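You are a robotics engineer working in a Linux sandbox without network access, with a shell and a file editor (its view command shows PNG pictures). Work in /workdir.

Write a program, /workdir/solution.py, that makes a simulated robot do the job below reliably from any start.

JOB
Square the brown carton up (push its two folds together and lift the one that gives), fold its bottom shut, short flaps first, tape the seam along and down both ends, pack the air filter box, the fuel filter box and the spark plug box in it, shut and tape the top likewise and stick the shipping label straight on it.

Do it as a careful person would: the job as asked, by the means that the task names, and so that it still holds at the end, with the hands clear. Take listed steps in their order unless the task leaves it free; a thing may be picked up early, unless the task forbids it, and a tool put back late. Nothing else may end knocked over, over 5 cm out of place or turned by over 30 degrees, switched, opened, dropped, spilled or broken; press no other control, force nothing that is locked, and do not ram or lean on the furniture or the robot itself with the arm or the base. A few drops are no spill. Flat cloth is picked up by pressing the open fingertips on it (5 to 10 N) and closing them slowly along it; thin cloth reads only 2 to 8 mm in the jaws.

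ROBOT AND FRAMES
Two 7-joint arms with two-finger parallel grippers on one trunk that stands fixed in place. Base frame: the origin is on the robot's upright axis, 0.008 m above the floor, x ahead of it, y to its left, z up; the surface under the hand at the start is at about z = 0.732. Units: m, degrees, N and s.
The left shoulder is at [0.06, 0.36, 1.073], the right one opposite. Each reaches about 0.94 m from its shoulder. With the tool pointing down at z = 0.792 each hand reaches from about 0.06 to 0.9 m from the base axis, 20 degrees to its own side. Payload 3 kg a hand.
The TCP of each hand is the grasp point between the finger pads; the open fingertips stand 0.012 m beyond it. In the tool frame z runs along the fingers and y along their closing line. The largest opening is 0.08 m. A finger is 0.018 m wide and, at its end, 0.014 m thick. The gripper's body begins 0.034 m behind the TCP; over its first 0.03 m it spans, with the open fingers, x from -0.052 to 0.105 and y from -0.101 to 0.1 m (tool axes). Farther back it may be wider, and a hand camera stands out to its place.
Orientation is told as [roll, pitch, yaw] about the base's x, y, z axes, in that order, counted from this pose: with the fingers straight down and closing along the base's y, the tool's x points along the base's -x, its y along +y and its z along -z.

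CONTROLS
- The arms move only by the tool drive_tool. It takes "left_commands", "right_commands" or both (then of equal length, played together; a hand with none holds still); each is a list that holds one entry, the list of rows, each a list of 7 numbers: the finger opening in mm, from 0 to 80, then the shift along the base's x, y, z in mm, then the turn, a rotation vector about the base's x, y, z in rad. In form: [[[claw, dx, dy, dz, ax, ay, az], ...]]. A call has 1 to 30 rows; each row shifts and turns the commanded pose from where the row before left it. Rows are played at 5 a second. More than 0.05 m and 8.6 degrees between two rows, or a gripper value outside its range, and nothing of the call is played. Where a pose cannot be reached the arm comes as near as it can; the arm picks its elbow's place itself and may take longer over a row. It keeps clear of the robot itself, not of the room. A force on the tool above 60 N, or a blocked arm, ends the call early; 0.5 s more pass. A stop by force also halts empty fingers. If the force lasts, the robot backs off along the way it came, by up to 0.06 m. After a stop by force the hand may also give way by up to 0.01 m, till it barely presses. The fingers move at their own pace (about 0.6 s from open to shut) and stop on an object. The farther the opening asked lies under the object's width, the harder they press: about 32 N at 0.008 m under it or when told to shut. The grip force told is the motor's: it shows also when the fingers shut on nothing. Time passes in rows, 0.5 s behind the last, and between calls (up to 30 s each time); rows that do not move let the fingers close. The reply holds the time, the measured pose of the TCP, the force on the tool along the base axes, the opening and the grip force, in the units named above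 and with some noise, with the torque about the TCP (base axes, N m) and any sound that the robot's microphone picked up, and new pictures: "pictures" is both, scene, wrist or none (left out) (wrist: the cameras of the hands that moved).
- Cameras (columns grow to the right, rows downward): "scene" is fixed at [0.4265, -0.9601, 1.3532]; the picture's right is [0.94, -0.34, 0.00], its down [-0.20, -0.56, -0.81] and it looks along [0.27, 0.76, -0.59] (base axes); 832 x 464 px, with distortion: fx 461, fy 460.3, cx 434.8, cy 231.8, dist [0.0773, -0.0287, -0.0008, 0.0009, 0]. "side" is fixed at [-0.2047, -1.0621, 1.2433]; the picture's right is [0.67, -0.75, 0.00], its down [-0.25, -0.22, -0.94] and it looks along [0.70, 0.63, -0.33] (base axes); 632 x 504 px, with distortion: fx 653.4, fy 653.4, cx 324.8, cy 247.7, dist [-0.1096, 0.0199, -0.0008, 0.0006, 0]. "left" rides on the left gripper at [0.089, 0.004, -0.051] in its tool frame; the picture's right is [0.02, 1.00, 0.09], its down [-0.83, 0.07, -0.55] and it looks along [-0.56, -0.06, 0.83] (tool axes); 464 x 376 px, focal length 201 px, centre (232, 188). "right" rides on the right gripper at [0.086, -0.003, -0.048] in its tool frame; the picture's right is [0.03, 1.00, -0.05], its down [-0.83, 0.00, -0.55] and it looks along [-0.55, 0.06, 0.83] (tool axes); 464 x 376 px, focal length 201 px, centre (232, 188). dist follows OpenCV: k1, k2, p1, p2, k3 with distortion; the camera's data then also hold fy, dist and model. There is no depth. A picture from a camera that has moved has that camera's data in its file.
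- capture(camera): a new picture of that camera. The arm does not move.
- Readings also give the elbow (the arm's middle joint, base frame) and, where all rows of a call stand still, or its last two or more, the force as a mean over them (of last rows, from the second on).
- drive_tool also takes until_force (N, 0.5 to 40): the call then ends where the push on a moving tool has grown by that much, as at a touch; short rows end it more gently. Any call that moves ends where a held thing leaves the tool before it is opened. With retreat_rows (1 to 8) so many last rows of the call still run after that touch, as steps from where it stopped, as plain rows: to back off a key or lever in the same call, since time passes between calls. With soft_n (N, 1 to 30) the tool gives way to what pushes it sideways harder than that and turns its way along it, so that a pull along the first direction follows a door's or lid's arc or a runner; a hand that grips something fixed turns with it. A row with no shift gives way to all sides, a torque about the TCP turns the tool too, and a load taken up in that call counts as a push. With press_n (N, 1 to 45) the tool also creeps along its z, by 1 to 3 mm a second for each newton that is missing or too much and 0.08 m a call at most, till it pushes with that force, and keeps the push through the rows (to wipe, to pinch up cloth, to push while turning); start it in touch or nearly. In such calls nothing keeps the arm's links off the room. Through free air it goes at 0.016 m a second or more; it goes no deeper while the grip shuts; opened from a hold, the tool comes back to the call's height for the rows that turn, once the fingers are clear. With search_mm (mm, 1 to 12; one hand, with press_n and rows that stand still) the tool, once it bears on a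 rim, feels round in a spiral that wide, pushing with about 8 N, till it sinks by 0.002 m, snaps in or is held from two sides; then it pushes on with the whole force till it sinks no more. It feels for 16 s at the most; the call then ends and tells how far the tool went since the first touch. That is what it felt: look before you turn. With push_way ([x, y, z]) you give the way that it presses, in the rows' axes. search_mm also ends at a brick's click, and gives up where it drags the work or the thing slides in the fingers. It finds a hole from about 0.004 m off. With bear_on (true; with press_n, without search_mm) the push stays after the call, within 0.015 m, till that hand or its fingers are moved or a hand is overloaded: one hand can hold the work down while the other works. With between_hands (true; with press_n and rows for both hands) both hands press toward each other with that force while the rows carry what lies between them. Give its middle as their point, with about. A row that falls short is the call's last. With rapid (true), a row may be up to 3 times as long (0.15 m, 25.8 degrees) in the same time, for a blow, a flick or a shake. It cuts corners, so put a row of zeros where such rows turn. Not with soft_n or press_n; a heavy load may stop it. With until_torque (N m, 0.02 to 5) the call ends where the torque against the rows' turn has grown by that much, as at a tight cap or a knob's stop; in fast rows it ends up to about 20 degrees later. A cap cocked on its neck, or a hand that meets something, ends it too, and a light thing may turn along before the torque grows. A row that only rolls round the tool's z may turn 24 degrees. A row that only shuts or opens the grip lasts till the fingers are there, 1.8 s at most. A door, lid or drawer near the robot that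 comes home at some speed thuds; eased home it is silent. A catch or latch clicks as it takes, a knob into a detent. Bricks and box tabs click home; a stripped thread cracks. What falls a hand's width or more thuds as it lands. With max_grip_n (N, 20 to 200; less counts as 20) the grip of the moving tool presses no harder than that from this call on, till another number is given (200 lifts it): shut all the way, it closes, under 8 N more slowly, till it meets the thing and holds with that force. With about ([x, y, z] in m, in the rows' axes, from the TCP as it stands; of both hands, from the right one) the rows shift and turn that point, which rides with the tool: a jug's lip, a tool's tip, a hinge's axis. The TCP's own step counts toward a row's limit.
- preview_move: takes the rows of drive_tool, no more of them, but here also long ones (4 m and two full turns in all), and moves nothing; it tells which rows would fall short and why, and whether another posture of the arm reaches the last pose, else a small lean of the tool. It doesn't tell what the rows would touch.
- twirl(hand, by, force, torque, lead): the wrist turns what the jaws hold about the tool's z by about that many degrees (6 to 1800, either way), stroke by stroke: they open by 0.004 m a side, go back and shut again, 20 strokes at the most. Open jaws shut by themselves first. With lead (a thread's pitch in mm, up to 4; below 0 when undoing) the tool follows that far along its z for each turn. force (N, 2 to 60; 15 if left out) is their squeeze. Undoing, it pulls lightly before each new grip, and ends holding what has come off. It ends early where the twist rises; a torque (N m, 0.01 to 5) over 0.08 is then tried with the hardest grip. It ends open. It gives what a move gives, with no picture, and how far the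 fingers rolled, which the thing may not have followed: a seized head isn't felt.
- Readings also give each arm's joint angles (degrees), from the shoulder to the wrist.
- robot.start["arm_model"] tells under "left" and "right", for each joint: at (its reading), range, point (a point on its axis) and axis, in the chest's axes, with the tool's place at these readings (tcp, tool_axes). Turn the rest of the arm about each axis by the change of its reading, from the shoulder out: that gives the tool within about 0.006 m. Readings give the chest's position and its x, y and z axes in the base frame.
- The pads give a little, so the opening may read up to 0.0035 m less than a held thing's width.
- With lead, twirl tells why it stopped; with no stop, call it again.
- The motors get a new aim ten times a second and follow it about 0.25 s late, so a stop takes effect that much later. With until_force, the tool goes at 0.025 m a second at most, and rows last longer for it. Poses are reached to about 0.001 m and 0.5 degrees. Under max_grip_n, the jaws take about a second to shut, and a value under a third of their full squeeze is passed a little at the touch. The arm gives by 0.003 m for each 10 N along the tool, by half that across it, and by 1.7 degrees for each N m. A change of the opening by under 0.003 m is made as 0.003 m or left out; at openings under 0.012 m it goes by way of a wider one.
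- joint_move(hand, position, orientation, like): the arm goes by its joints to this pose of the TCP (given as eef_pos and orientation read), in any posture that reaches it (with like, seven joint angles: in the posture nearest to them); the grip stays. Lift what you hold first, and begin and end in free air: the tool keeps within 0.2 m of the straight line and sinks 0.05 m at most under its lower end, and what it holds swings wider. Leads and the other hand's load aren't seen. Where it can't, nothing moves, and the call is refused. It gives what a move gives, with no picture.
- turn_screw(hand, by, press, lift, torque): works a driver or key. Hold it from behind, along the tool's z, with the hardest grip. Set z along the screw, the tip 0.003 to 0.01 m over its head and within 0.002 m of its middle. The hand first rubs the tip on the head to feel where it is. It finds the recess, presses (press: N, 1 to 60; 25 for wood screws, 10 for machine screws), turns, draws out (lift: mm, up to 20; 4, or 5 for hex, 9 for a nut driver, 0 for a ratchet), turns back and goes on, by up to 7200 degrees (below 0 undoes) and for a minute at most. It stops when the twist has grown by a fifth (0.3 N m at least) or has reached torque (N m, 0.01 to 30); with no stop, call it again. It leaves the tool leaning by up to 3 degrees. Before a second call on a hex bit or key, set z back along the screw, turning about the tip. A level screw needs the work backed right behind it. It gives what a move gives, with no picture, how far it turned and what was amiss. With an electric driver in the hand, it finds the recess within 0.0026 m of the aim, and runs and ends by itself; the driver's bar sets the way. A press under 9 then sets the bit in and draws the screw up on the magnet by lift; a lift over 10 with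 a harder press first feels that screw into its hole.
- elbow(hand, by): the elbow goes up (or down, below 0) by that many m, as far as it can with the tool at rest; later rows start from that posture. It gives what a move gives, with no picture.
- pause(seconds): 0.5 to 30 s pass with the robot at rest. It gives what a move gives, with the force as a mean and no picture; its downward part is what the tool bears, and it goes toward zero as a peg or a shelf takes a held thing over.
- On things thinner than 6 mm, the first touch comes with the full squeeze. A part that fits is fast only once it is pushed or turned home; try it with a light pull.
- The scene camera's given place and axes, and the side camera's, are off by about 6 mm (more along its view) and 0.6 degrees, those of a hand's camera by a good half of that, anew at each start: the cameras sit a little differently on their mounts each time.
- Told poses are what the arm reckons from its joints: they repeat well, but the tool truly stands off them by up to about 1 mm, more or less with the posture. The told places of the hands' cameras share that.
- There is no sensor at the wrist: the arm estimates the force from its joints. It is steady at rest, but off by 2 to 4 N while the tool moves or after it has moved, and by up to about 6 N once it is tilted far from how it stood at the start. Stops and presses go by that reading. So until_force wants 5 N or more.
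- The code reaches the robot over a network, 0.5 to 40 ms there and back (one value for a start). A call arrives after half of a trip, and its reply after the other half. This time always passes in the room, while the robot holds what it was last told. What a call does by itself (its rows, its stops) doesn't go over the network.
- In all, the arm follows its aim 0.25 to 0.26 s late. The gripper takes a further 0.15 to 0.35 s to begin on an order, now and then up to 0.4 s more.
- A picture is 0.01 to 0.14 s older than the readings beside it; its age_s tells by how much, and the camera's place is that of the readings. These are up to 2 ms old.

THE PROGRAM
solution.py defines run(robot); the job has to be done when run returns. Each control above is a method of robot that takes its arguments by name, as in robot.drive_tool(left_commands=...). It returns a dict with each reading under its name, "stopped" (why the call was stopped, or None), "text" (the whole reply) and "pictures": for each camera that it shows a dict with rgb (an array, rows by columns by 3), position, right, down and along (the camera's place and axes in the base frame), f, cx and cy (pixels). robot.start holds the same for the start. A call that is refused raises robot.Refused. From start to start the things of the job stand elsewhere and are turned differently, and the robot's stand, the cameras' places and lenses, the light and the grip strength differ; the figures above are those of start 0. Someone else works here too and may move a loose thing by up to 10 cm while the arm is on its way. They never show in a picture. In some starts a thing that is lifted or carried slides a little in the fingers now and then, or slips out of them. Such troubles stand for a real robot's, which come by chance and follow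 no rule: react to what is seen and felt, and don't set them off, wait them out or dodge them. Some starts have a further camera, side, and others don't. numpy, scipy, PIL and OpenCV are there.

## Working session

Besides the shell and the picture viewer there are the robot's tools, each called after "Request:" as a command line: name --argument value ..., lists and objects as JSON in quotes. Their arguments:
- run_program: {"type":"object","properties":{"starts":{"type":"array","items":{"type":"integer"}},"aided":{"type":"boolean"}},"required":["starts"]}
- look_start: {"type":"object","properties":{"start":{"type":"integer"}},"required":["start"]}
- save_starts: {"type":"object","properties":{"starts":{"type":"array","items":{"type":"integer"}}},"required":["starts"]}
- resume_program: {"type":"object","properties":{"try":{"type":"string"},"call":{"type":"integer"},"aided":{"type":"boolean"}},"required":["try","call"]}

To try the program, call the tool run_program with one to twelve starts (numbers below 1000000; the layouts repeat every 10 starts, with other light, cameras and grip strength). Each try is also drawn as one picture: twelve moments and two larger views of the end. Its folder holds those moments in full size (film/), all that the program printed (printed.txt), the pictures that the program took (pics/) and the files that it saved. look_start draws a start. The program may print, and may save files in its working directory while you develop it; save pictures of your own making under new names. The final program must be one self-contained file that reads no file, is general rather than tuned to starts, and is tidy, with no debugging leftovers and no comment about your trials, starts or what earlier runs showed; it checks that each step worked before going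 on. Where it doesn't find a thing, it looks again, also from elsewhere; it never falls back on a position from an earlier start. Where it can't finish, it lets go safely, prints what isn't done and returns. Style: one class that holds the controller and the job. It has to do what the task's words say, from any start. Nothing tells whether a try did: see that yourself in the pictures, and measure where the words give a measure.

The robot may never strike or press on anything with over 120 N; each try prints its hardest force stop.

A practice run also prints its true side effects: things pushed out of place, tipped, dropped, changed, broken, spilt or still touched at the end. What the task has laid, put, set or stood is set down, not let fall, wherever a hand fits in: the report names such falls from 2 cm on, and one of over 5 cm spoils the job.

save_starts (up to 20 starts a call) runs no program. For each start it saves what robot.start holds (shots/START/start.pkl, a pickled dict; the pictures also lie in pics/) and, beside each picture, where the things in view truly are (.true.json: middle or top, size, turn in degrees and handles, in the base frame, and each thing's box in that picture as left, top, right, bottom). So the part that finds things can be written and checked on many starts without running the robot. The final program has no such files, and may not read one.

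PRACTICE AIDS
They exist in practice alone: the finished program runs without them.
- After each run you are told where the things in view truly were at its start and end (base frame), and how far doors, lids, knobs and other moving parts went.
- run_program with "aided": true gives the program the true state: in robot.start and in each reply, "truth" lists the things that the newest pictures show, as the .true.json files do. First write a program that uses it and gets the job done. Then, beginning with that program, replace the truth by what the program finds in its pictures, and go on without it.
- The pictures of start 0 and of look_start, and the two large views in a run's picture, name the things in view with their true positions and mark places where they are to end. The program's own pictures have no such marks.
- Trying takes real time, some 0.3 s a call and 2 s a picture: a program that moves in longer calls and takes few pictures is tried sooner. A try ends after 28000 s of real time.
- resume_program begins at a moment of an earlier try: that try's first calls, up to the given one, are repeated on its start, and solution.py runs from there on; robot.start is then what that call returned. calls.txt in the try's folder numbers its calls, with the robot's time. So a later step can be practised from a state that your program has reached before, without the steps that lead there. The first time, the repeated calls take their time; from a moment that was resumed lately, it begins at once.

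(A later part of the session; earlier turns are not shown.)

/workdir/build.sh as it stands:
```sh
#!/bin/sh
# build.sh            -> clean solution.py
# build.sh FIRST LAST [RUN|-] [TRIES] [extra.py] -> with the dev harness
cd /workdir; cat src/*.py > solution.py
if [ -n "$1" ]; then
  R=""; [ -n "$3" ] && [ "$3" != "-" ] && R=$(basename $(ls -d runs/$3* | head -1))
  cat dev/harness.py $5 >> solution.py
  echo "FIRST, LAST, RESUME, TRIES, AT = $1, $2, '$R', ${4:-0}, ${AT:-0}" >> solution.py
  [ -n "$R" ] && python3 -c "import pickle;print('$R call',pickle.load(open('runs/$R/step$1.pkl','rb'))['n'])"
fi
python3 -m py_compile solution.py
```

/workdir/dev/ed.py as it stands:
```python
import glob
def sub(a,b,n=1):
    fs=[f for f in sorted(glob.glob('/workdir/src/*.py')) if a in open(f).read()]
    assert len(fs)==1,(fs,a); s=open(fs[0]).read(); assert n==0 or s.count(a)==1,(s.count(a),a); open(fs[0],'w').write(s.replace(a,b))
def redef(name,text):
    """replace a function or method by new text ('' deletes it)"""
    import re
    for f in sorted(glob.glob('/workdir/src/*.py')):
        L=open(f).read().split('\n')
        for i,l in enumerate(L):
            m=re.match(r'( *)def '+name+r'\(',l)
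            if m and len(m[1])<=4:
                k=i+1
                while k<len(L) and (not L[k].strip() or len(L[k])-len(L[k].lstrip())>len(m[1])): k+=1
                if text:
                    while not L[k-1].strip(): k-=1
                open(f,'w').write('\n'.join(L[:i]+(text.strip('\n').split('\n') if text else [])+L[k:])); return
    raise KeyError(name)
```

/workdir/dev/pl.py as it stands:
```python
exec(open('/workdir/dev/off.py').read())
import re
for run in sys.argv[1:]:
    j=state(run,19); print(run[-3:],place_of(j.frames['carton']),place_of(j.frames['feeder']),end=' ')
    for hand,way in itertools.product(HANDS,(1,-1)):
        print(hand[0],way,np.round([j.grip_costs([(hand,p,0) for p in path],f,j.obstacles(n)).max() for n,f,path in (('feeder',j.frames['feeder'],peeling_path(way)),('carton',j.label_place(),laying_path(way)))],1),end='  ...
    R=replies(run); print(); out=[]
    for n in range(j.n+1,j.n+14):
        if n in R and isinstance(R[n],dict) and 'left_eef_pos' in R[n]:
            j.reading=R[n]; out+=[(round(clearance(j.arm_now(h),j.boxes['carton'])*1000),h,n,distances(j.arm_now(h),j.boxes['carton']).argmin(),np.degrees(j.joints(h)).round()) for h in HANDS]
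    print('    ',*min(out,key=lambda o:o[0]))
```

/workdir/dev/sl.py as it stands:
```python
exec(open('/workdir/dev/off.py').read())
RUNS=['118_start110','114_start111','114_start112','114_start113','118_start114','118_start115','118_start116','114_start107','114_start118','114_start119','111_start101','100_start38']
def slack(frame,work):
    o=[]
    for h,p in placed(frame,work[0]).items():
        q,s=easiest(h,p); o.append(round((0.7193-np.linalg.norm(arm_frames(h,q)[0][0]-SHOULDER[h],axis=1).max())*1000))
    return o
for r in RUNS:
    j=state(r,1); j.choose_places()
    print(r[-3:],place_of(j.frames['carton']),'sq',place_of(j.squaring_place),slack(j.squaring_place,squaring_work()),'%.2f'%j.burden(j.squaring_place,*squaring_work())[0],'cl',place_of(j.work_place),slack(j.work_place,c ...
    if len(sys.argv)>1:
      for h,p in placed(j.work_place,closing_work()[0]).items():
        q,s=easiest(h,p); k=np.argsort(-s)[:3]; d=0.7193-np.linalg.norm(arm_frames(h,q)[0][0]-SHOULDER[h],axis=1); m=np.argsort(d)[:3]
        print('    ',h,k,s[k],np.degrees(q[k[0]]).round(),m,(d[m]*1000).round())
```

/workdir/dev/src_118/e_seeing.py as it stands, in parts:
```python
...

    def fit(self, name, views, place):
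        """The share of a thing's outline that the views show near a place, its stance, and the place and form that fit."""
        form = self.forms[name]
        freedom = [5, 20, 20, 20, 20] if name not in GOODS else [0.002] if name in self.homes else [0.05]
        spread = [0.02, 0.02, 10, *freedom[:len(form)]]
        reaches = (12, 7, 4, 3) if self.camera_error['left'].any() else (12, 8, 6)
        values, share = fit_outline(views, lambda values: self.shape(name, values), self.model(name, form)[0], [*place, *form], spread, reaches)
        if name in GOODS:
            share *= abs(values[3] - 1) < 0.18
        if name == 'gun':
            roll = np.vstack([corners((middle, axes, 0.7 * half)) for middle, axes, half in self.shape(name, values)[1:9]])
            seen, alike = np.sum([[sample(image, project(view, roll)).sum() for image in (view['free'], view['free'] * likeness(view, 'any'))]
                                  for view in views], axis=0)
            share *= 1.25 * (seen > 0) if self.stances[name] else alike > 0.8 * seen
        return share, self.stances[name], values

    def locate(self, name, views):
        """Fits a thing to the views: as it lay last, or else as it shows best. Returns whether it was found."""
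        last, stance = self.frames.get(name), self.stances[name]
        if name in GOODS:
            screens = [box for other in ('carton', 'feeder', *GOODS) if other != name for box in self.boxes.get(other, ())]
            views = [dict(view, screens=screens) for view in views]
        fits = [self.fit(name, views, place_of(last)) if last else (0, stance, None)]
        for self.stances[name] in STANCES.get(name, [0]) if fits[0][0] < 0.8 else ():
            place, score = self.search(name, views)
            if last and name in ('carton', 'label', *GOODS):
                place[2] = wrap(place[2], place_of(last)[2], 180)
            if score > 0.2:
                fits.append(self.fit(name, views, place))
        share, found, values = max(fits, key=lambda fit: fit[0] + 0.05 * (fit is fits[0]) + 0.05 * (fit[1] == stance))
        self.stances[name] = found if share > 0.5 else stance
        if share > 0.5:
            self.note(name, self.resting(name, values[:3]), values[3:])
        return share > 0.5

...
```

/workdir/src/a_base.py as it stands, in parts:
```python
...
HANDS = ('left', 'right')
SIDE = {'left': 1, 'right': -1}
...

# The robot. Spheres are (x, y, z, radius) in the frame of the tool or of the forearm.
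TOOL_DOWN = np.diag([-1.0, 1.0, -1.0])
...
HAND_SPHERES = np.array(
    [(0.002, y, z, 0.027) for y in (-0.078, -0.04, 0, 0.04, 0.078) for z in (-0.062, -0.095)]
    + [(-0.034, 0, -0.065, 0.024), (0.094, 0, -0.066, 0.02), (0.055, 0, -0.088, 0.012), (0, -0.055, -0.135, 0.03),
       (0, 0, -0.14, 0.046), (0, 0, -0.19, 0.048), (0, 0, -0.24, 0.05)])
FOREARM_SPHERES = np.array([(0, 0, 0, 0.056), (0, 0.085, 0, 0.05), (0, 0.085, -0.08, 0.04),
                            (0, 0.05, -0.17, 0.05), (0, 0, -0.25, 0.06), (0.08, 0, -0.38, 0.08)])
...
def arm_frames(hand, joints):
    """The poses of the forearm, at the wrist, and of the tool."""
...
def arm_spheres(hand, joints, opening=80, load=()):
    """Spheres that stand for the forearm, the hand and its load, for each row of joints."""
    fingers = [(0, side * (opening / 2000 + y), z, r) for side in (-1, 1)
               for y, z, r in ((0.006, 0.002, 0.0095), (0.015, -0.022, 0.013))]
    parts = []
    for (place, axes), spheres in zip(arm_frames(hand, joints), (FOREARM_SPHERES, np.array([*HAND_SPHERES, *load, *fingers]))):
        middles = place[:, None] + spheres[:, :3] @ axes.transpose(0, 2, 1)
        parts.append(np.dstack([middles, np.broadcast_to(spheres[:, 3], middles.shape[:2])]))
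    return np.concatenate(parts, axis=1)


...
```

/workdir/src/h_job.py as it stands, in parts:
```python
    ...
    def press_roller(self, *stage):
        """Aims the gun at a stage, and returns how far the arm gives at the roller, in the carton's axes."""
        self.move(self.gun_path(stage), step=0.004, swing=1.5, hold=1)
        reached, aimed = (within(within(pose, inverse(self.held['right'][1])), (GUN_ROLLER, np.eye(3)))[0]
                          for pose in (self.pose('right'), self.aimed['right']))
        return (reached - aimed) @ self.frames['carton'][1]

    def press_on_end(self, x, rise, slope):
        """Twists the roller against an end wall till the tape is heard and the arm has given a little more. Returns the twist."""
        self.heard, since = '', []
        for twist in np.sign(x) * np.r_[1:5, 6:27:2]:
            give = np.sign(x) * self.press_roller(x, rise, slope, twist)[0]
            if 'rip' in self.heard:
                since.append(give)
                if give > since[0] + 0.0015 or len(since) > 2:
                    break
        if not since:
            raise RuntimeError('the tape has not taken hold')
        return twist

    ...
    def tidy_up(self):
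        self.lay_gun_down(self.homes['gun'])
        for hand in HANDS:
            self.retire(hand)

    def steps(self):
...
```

View /workdir/pics/o2.png

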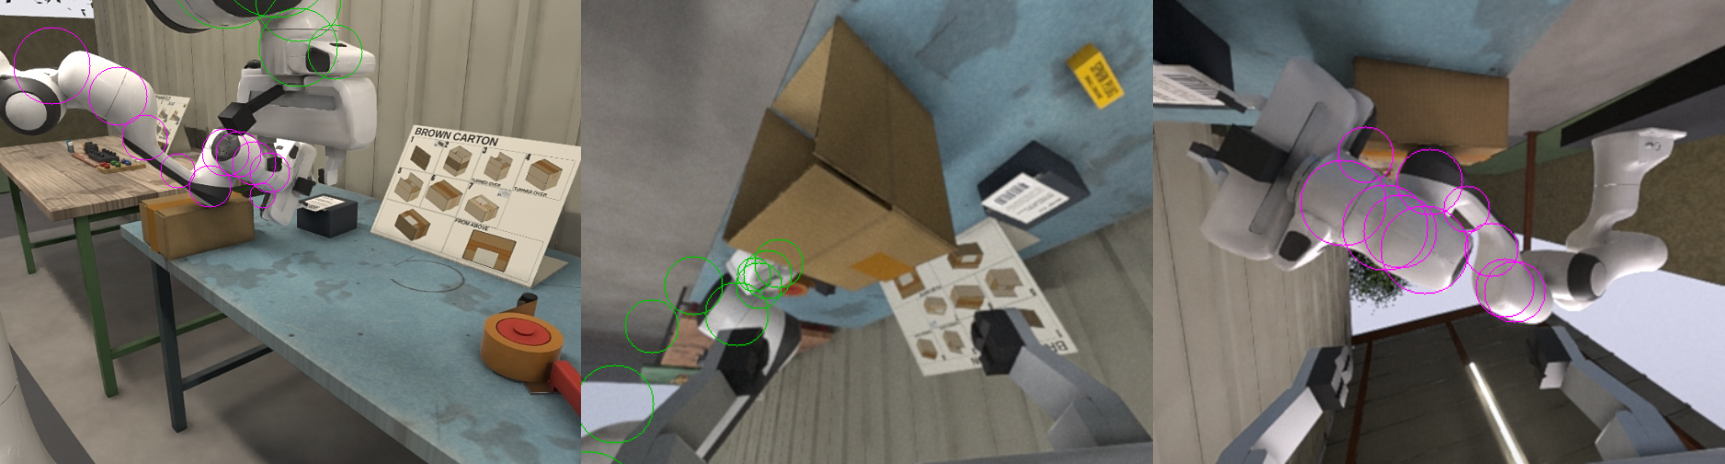

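```bash
cd /workdir && python3 - <<'E'
exec(open('/workdir/dev/ed.py').read())
sub("""    parts = []
    for (place, axes), spheres in zip(arm_frames(hand, joints), (FOREARM_SPHERES, np.array([*HAND_SPHERES, *load, *fingers]))):""",
"""    parts, mirror = [], [1, -SIDE[hand], 1, 1]
    for (place, axes), spheres in zip(arm_frames(hand, joints), (FOREARM_SPHERES * mirror, np.array([*HAND_SPHERES * mirror, *load, *fingers]))):""")
sub("# The robot. Spheres are (x, y, z, radius) in the frame of the tool or of the forearm.","# The robot. Spheres are (x, y, z, radius) in the frame of the right tool or forearm; the left ones mirror them.")
E
python3 dev/sl.py | cut -c1-130; python3 dev/pl.py 114_start118 100_start38 111_start101 114_start112 114_start113 114_start119 111_start105 111_start106 097_start20; sed -n '/^# -* pictures/,$p' src/c_vision.py
```

```text
110 [  0.658  -0.335 -96.889] sq [  0.625  -0.237 -73.5  ] [90, 51] 0.21 cl [ 0.627 -0.15  -5.   ] [19, 33] 1.14
111 [   0.755   -0.375 -107.476] sq [  0.632  -0.237 -95.5  ] [38, 163] 0.03 cl [ 0.65  -0.125 -7.5  ] [13, 19] 1.03
112 [   0.737   -0.038 -106.79 ] sq [  0.695  -0.037 -95.5  ] [73, 76] 0.14 cl [  0.672  -0.025 -10.   ] [35, 2] 0.77
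113 [   0.74     0.001 -103.624] sq [  0.665   0.025 -98.   ] [107, 75] 0.06 cl [  0.672  -0.075 -12.5  ] [10, 15] 0.44
114 [  0.716  -0.126 -92.931] sq [  0.68   -0.075 -83.5  ] [106, 97] 0.04 cl [ 0.657 -0.012 -7.5  ] [57, 5] 0.48
115 [  0.698  -0.16  -58.623] sq [  0.68   -0.062 -69.   ] [143, 20] 0.02 cl [  0.672  -0.012 -12.5  ] [37, 1] 1.52
116 [  0.703  -0.137 -85.713] sq [  0.68  -0.1  -83.5 ] [96, 94] 0.03 cl [  0.657  -0.075 -10.   ] [27, 21] 0.44
107 [  0.724  -0.033 -81.766] sq [  0.687  -0.012 -83.5  ] [118, 67] 0.03 cl [ 0.657 -0.    -7.5  ] [62, 3] 0.95
118 [  0.661  -0.296 -68.648] sq [  0.672  -0.137 -69.   ] [119, 17] 0.03 cl [  0.635  -0.113 -12.5  ] [22, 48] 0.32
119 [  0.72   -0.078 -84.087] sq [  0.647   0.025 -81.   ] [171, 83] 0.10 cl [ 0.657 -0.05  -7.5  ] [39, 9] 0.55
101 [   0.754   -0.372 -107.696] sq [  0.632  -0.237 -95.5  ] [38, 163] 0.04 cl [ 0.65  -0.125 -7.5  ] [12, 19] 1.03
t38 [  0.661  -0.297 -68.373] sq [  0.672  -0.137 -69.   ] [119, 17] 0.03 cl [  0.635  -0.113 -12.5  ] [22, 48] 0.32
118 [ 0.64   0.121 -8.997] [ 0.905 -0.04   0.194] l 1 [14.1  0. ] l -1 [17.2  0. ] r 1 [0.1 0. ] r -1 [0.1 0. ] 
     1 left 616 1 [ 30.  71.  -8.  50. -74.  20.   5.]
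t38 [  0.639   0.129 -11.55 ] [ 0.905 -0.04   0.546] l 1 [14.4  0.1] l -1 [16.6  0.1] r 1 [0.1 0. ] r -1 [0.1 0. ] 
     44 right 535 15 [  18.   65.    4.   61. -101.   18.   19.]
101 [ 0.68   0.063 -8.294] [ 0.918 -0.122 -7.65 ] l 1 [inf  0.] l -1 [inf  0.] r 1 [0.1 0. ] r -1 [0.1 0. ] 
     43 right 590 16 [ 17.  62.  -2.  66. -99.  19.  24.]
112 [  0.681  -0.032 -16.232] [ 0.933  0.181 11.331] l 1 [0.1 0. ] l -1 [0.1 0. ] r 1 [inf  0.] r -1 [inf  0.] 
     78 left 534 15 [  18.   48.   -6.   81. -100.   19.   28.]
113 [  0.675  -0.073 -14.492] [ 0.911  0.197 -3.127] l 1 [0. 0.] l -1 [0. 0.] r 1 [inf 0.1] r -1 [inf  0.] 
     81 left 557 14 [  6.  30.  29. 105. -98.  22.   9.]
119 [  0.663  -0.09  -11.277] [0.841 0.238 1.747] l 1 [0.1 0. ] l -1 [0.1 0. ] r 1 [inf 0.1] r -1 [inf 0.1] 
     85 left 676 14 [ 12.  29.  25. 105. -96.  26.  13.]
105 [  0.68  -0.01 -17.84] [ 0.904  0.224 -5.067] l 1 [0.2 0. ] l -1 [0.2 0. ] r 1 [inf  0.] r -1 [inf  0.] 
     83 left 559 14 [  -1.   27.   28.  108. -108.   14.   13.]
106 [  0.653  -0.099 -11.651] [  0.858   0.216 -22.381] l 1 [0.3 0. ] l -1 [0. 0.] r 1 [inf  0.] r -1 [inf 0.1] 
     85 left 511 14 [ -13.   42.   59.  107. -108.   43.    8.]
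t20 [ 0.635 -0.152 -4.778] [  0.796  -0.023 -28.699] l 1 [0.5 0. ] l -1 [0.4 0.1] r 1 [0.  0.1] r -1 [0. 0.] 
     13 right 637 17 [ 32.  56.   4.  78. -83.  52.  33.]
# ---------------------------------------------------------------- pictures
# A view is a picture with its camera's pose, its tones (warmth, greenness, lightness) and the mask of
# what the robot doesn't hide. Maps lie on the table's plane.

CELL = 0.004
GRID = np.stack(np.meshgrid(np.arange(0.3, 1.3, CELL), np.arange(-1.2, 0.7, CELL), [0.0], indexing='ij'), -1)[:, :, 0]
CORNERS = np.array(list(itertools.product((-1.0, 1.0), repeat=3)))
EDGES = [(a, b) for a, b in itertools.combinations(CORNERS, 2) if (a != b).sum() == 1]


def camera_pose(picture):
    return np.array(picture['position']), aim(picture['along'], np.array(picture['right']))


def project(view, points):
    local = (points - view['camera'][0]) @ view['camera'][1]
    pixels = local[..., :2] / np.maximum(local[..., 2:], 0.005) * view['f'] + [view['cx'] - 0.5, view['cy'] - 0.5]
    return np.clip(pixels, -9000, 9000)


def sample(image, pixels, outside=0):
    flat = pixels.astype(np.float32).reshape(len(pixels), -1, 2)
    values = cv2.remap(image, flat, None, cv2.INTER_LINEAR, borderValue=outside)
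    return values.reshape(pixels.shape[:-1] + image.shape[2:])


def corners(box):
    return box[0] + CORNERS * box[2] @ box[1].T


def rays_meet(eye, rays, boxes, reach=np.inf):
    met = np.zeros(rays.shape[:-1], bool)
    for middle, axes, half in boxes:
        origin, way = (eye - middle) @ axes, rays @ axes + 1e-12
        a, b = (-half - origin) / way, (half - origin) / way
        met |= np.maximum(np.minimum(a, b).max(-1), 0) < np.minimum(np.maximum(a, b).min(-1), reach)
    return met


def covered(view, pixels, boxes):
    """Which pixels the boxes cover."""
    rays = np.column_stack([(pixels - [view['cx'] - 0.5, view['cy'] - 0.5]) / view['f'], np.ones(len(pixels))])
    return rays_meet(view['camera'][0], rays @ view['camera'][1].T, boxes)


def in_sight(view, points):
    """Which points have none of the view's screens between them and the camera."""
    return ~rays_meet(view['camera'][0], points - view['camera'][0], view.get('screens', ()), 0.98)


def tones(rgb):
    red, green, blue = np.log(cv2.GaussianBlur(rgb.astype(np.float32), (0, 0), 0.8) + 6).transpose(2, 0, 1)
    return np.dstack([red - blue, green - (red + blue) / 2, (red + green + blue) / 3])


def above(value, limit, width):
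    return np.clip(0.5 + (value - limit) / width, 0, 1)


def likeness(view, colour):
    """How much each pixel looks like a colour, from 0 to 1."""
    warm, green, light = view['tones'].transpose(2, 0, 1)
    tests = {
        'table': lambda: above(-0.1, warm, 0.14) * above(light, -0.6, 0.2),
        'any': lambda: above(warm, -0.1, 0.14),
        'card': lambda: above(warm, 0.38, 0.2) * above(green, -0.22, 0.1),
        'tape': lambda: above(warm, 0.83, 0.2),
        'red': lambda: above(warm, 0.45, 0.3) * above(-0.11, green, 0.15),
        'white': lambda: above(light, 0.1, 0.3) * above(0.4, np.abs(warm - 0.1), 0.15),
        'pale': lambda: above(warm, -0.08, 0.14) * above(0.45, warm, 0.15) * above(light, -0.4, 0.3),
        'dark': lambda: above(-0.3, light, 0.3) * above(0.45, np.abs(warm + 0.1), 0.15),
        'spark plug box': lambda: above(warm, 0.5, 0.3) * above(green - 0.12 * warm, 0.105, 0.12) * above(light, -1.15, 0.4),
        'air filter box': lambda: above(0.3, warm, 0.2) * above(green, 0.23, 0.15),
        'fuel filter box': lambda: above(-0.6, warm + 0.7 * green, 0.25),
    }
    return tests[colour]().astype(np.float32)


def unhidden(view, other_arm):
    """The mask of the pixels that neither the camera's own hand nor the other arm hides."""
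    mask = np.ones(view['rgb'].shape[:2], np.uint8)
    half = view['gap'] / 2
    parts = [corners(block((0.056, 0.21, 0.02), base=-0.055))]
    for side in (-1, 1):
        tip = corners(block((0.019, 0.015, 0.022), y=side * (half + 0.007), base=-0.01))
        parts.append(np.vstack([tip, corners(block((0.024, 0.022, 0.016), y=side * (half + 0.017), base=-0.04))]))
    for part in parts:
        pixels = project(view, view['tool'][0] + part @ view['tool'][1].T)
        cv2.fillConvexPoly(mask, cv2.convexHull(pixels.astype(np.int32)), 0)
    for sphere in other_arm:
        offset = sphere[:3] - view['camera'][0]
        depth = offset @ view['camera'][1][:, 2]
        if depth > 0.45 * np.linalg.norm(offset):
            radius = 1.15 * view['f'] * sphere[3] * np.linalg.norm(offset) / depth ** 2
            cv2.circle(mask, project(view, sphere[:3]).astype(int).tolist(), int(radius), 0, -1)
    return cv2.erode(mask, np.ones((15, 15), np.uint8)).astype(np.float32)


def footprints(views, colour, levels):
    """A map from -1 to 1 of where the colour shows at all the given levels; 0 where nothing is seen."""
    total, count = 0, 0
    for view in views:
        like = cv2.morphologyEx(likeness(view, colour), cv2.MORPH_CLOSE, np.ones((9, 9), np.uint8))
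        pixels = [project(view, GRID + level * Z) for level in levels]
        seen = np.min([sample(view['free'], p) for p in pixels], axis=0)
        seen[seen > 0] *= in_sight(view, GRID[seen > 0] + levels[0] * Z)
        total = total + seen * (2 * np.min([sample(like, p) for p in pixels], axis=0) - 1)
        count = count + seen
    return (total / np.maximum(count, 1)).astype(np.float32)


def stencil(boxes, yaw, grow=0.0):
    """The boxes' footprint, turned and grown, as a map round their frame's origin."""
    reach = int(max(np.linalg.norm(corners(box)[:, :2], axis=1).max() for box in boxes) / CELL) + 9
    cells = np.stack(np.meshgrid(*[np.arange(-reach, reach + 1) * CELL] * 2, [0], indexing='ij'), -1)[:, :, 0]
    cells = cells @ turn(Z, yaw)
    inside = [(np.abs((cells - middle * LEVEL) @ axes) <= half + grow)[..., :2].all(-1) for middle, axes, half in boxes]
    return np.any(inside, axis=0).astype(np.float32)


def mean_under(chart, weights):
    return cv2.filter2D(chart, -1, weights / weights.sum(), borderType=cv2.BORDER_CONSTANT)


def stands_out(chart, boxes, yaw):
    """For each place on a map, how well the boxes' footprint fits there, up to 1. What is unseen counts as rather unlike."""
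    inside, chart = stencil(boxes, yaw), np.where(chart == 0, np.float32(-0.7), chart)
    return (mean_under(chart, inside) - mean_under(chart, stencil(boxes, yaw, 0.016) - inside)) / 2


def best_place(score, yaws):
    """The x, y and yaw where a map that depends on the yaw is highest, and its value there."""
    charts = np.array([score(yaw) for yaw in yaws])
    k, i, j = np.unravel_index(charts.argmax(), charts.shape)
    return [*GRID[i, j, :2], yaws[k]], charts[k, i, j]


def outline_points(boxes, owner, local):
    middles, axes, halves = (np.array(part)[owner] for part in zip(*boxes))
    return middles + np.einsum('nij,nj->ni', axes, local * halves)


def outline_matches(view, boxes, colour, reach):
    """Points on the boxes' outline with the picture's nearest fitting edge, and how many points are in view."""
    owner, local, ahead = [], [], []
    for (i, box), (a, b) in itertools.product(enumerate(boxes), EDGES):
        count = int(np.linalg.norm((b - a) * box[2]) / 0.006)
        for share in (np.arange(count) + 0.5) / max(count, 1):
            owner.append(i)
            local.append(a + (b - a) * share)
            ahead.append(a + (b - a) * (share + 0.001))
    owner, local = np.array(owner * 2), np.array(local * 2)
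    pixels = project(view, outline_points(boxes, owner, local))
    normal = unit(project(view, outline_points(boxes, owner, np.array(ahead * 2))) - pixels + 1e-9)[:, ::-1] * [1, -1]
    normal[len(normal) // 2:] *= -1
    keep = np.minimum(sample(view['free'], pixels - 3 * normal), sample(view['free'], pixels + 3 * normal)) > 0.99
    keep &= in_sight(view, outline_points(boxes, owner, local))
    for offset, wanted in ((0.05, False), (3, False), (-2, True)):
        keep[keep] = covered(view, (pixels + offset * normal)[keep], boxes) == wanted
    owner, local, pixels, normal = owner[keep], local[keep], pixels[keep], normal[keep]
    if not keep.any():
        return owner, local, pixels, normal, 0
    steps = np.arange(-reach - 3, reach + 3.1, 0.5)
    lines = pixels[:, None] + steps[:, None] * normal[:, None]
    aside = normal[:, None, ::-1] * [1, -1]
    profile = np.mean([sample(view['smooth'], lines + k * aside) for k in (-1, 0, 1)], axis=0)
    slope = np.linalg.norm(ndimage.gaussian_filter1d(profile, 1.2, axis=1, order=1), axis=-1)
    like = sample(likeness(view, colour), lines)
    drop = np.roll(like, 5, axis=1) - np.roll(like, -5, axis=1)
    peak = (slope >= np.roll(slope, 1, axis=1)) & (slope > np.roll(slope, -1, axis=1)) & (np.abs(steps) <= reach)
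    merit = peak * (drop > 0.3) * (sample(view['free'], lines) > 0.99) * drop * slope / (1 + (steps / reach) ** 2)
    rows = np.flatnonzero(merit.max(1) > 0)
    best = merit[rows].argmax(1)
    before, at, after = (slope[rows, best + k] for k in (-1, 0, 1))
    found = steps[best] + 0.25 * (before - after) / (before - 2 * at + after - 1e-9)
    return owner[rows], local[rows], pixels[rows] + found[:, None] * normal[rows], normal[rows], len(pixels)


def corrected(told, error):
    return within(told, (error[:3], Rotation.from_rotvec(error[3:]).as_matrix()))


def fit_outline(views, shape, colour, guess, spread, reaches=(12, 7, 4, 3), camera=None):
    """Fits shape(values), a list of boxes, to the views; camera(view, values) may move their cameras too.

    Returns the values and the share of the outline that was found.
    """
    guess, spread = np.array(guess, float), np.array(spread, float)

    def seen(scaled):
        values = guess + scaled * spread
        return shape(values), [dict(view, camera=camera(view, values)) if camera else view for view in views]

    def misses(scaled):
        boxes, moved = seen(scaled)
        return np.concatenate([((project(view, outline_points(boxes, owner, local)) - pixels) * normal).sum(1)
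                               for view, (owner, local, pixels, normal, _) in zip(moved, matches)])

    scaled = np.zeros(len(guess))
    for reach in reaches:
        boxes, moved = seen(scaled)
        matches = [outline_matches(view, boxes, colour, reach) for view in moved]
        miss = misses(scaled)
        slopes = np.array([(misses(scaled + 0.001 * e) - miss) / 0.001 for e in np.eye(len(guess))]).T
        change = 0 * scaled
        for softness in np.geomspace(reach, reach / 4, 6):
            weighted = slopes.T / (1 + ((miss + slopes @ change) / softness) ** 2) ** 2 / 4
            change = -np.linalg.solve(weighted @ slopes + np.eye(len(guess)), weighted @ miss + scaled)
        scaled = scaled + change
    share = (np.abs(misses(scaled)) < reaches[-1] / 1.5).sum() / max(sum(match[-1] for match in matches), 15)
    return guess + scaled * spread, share
```

```bash
cd /workdir && python3 - <<'E'
exec(open('/workdir/dev/ed.py').read())
sub("""        if not since:
            raise""","""        if not since:
            self.press_roller(1.2 * x, rise, slope)
            raise""")
sub("""        for hand in HANDS:
            with contextlib.suppress(RuntimeError):
                if self.squeeze""","""        for hand in sorted(HANDS, key=lambda hand: hand not in self.held):
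            with contextlib.suppress(RuntimeError):
                if self.squeeze""")
sub('''    def fit(self, name, views, place):
        """The share of a thing's outline that the views show near a place, its stance, and the place and form that fit."""
        form = self.forms[name]
''','''    def fit(self, name, views, place, form=None):
        """The share of a thing's outline that the views show near a place, its stance, and the place and form that fit."""
        form = form or self.forms[name]
''')
sub("""                fits.append(self.fit(name, views, place))
""","""                fits += [self.fit(name, views, place, form) for form in self.likely_forms(name)]
""")
sub("""    def locate(self, name, views):""",'''    def likely_forms(self, name):
        """A thing's last form; long flaps that were held shut may have sprung up since."""
        form = list(self.forms[name])
        return [form, [form[0], 55, 90, 55, 90]] if name == 'carton' and min(form[1:], default=0) > 70 else [form]

    def locate(self, name, views):''')
E
./build.sh 0 23 - 4
```

```text
(no output)
```

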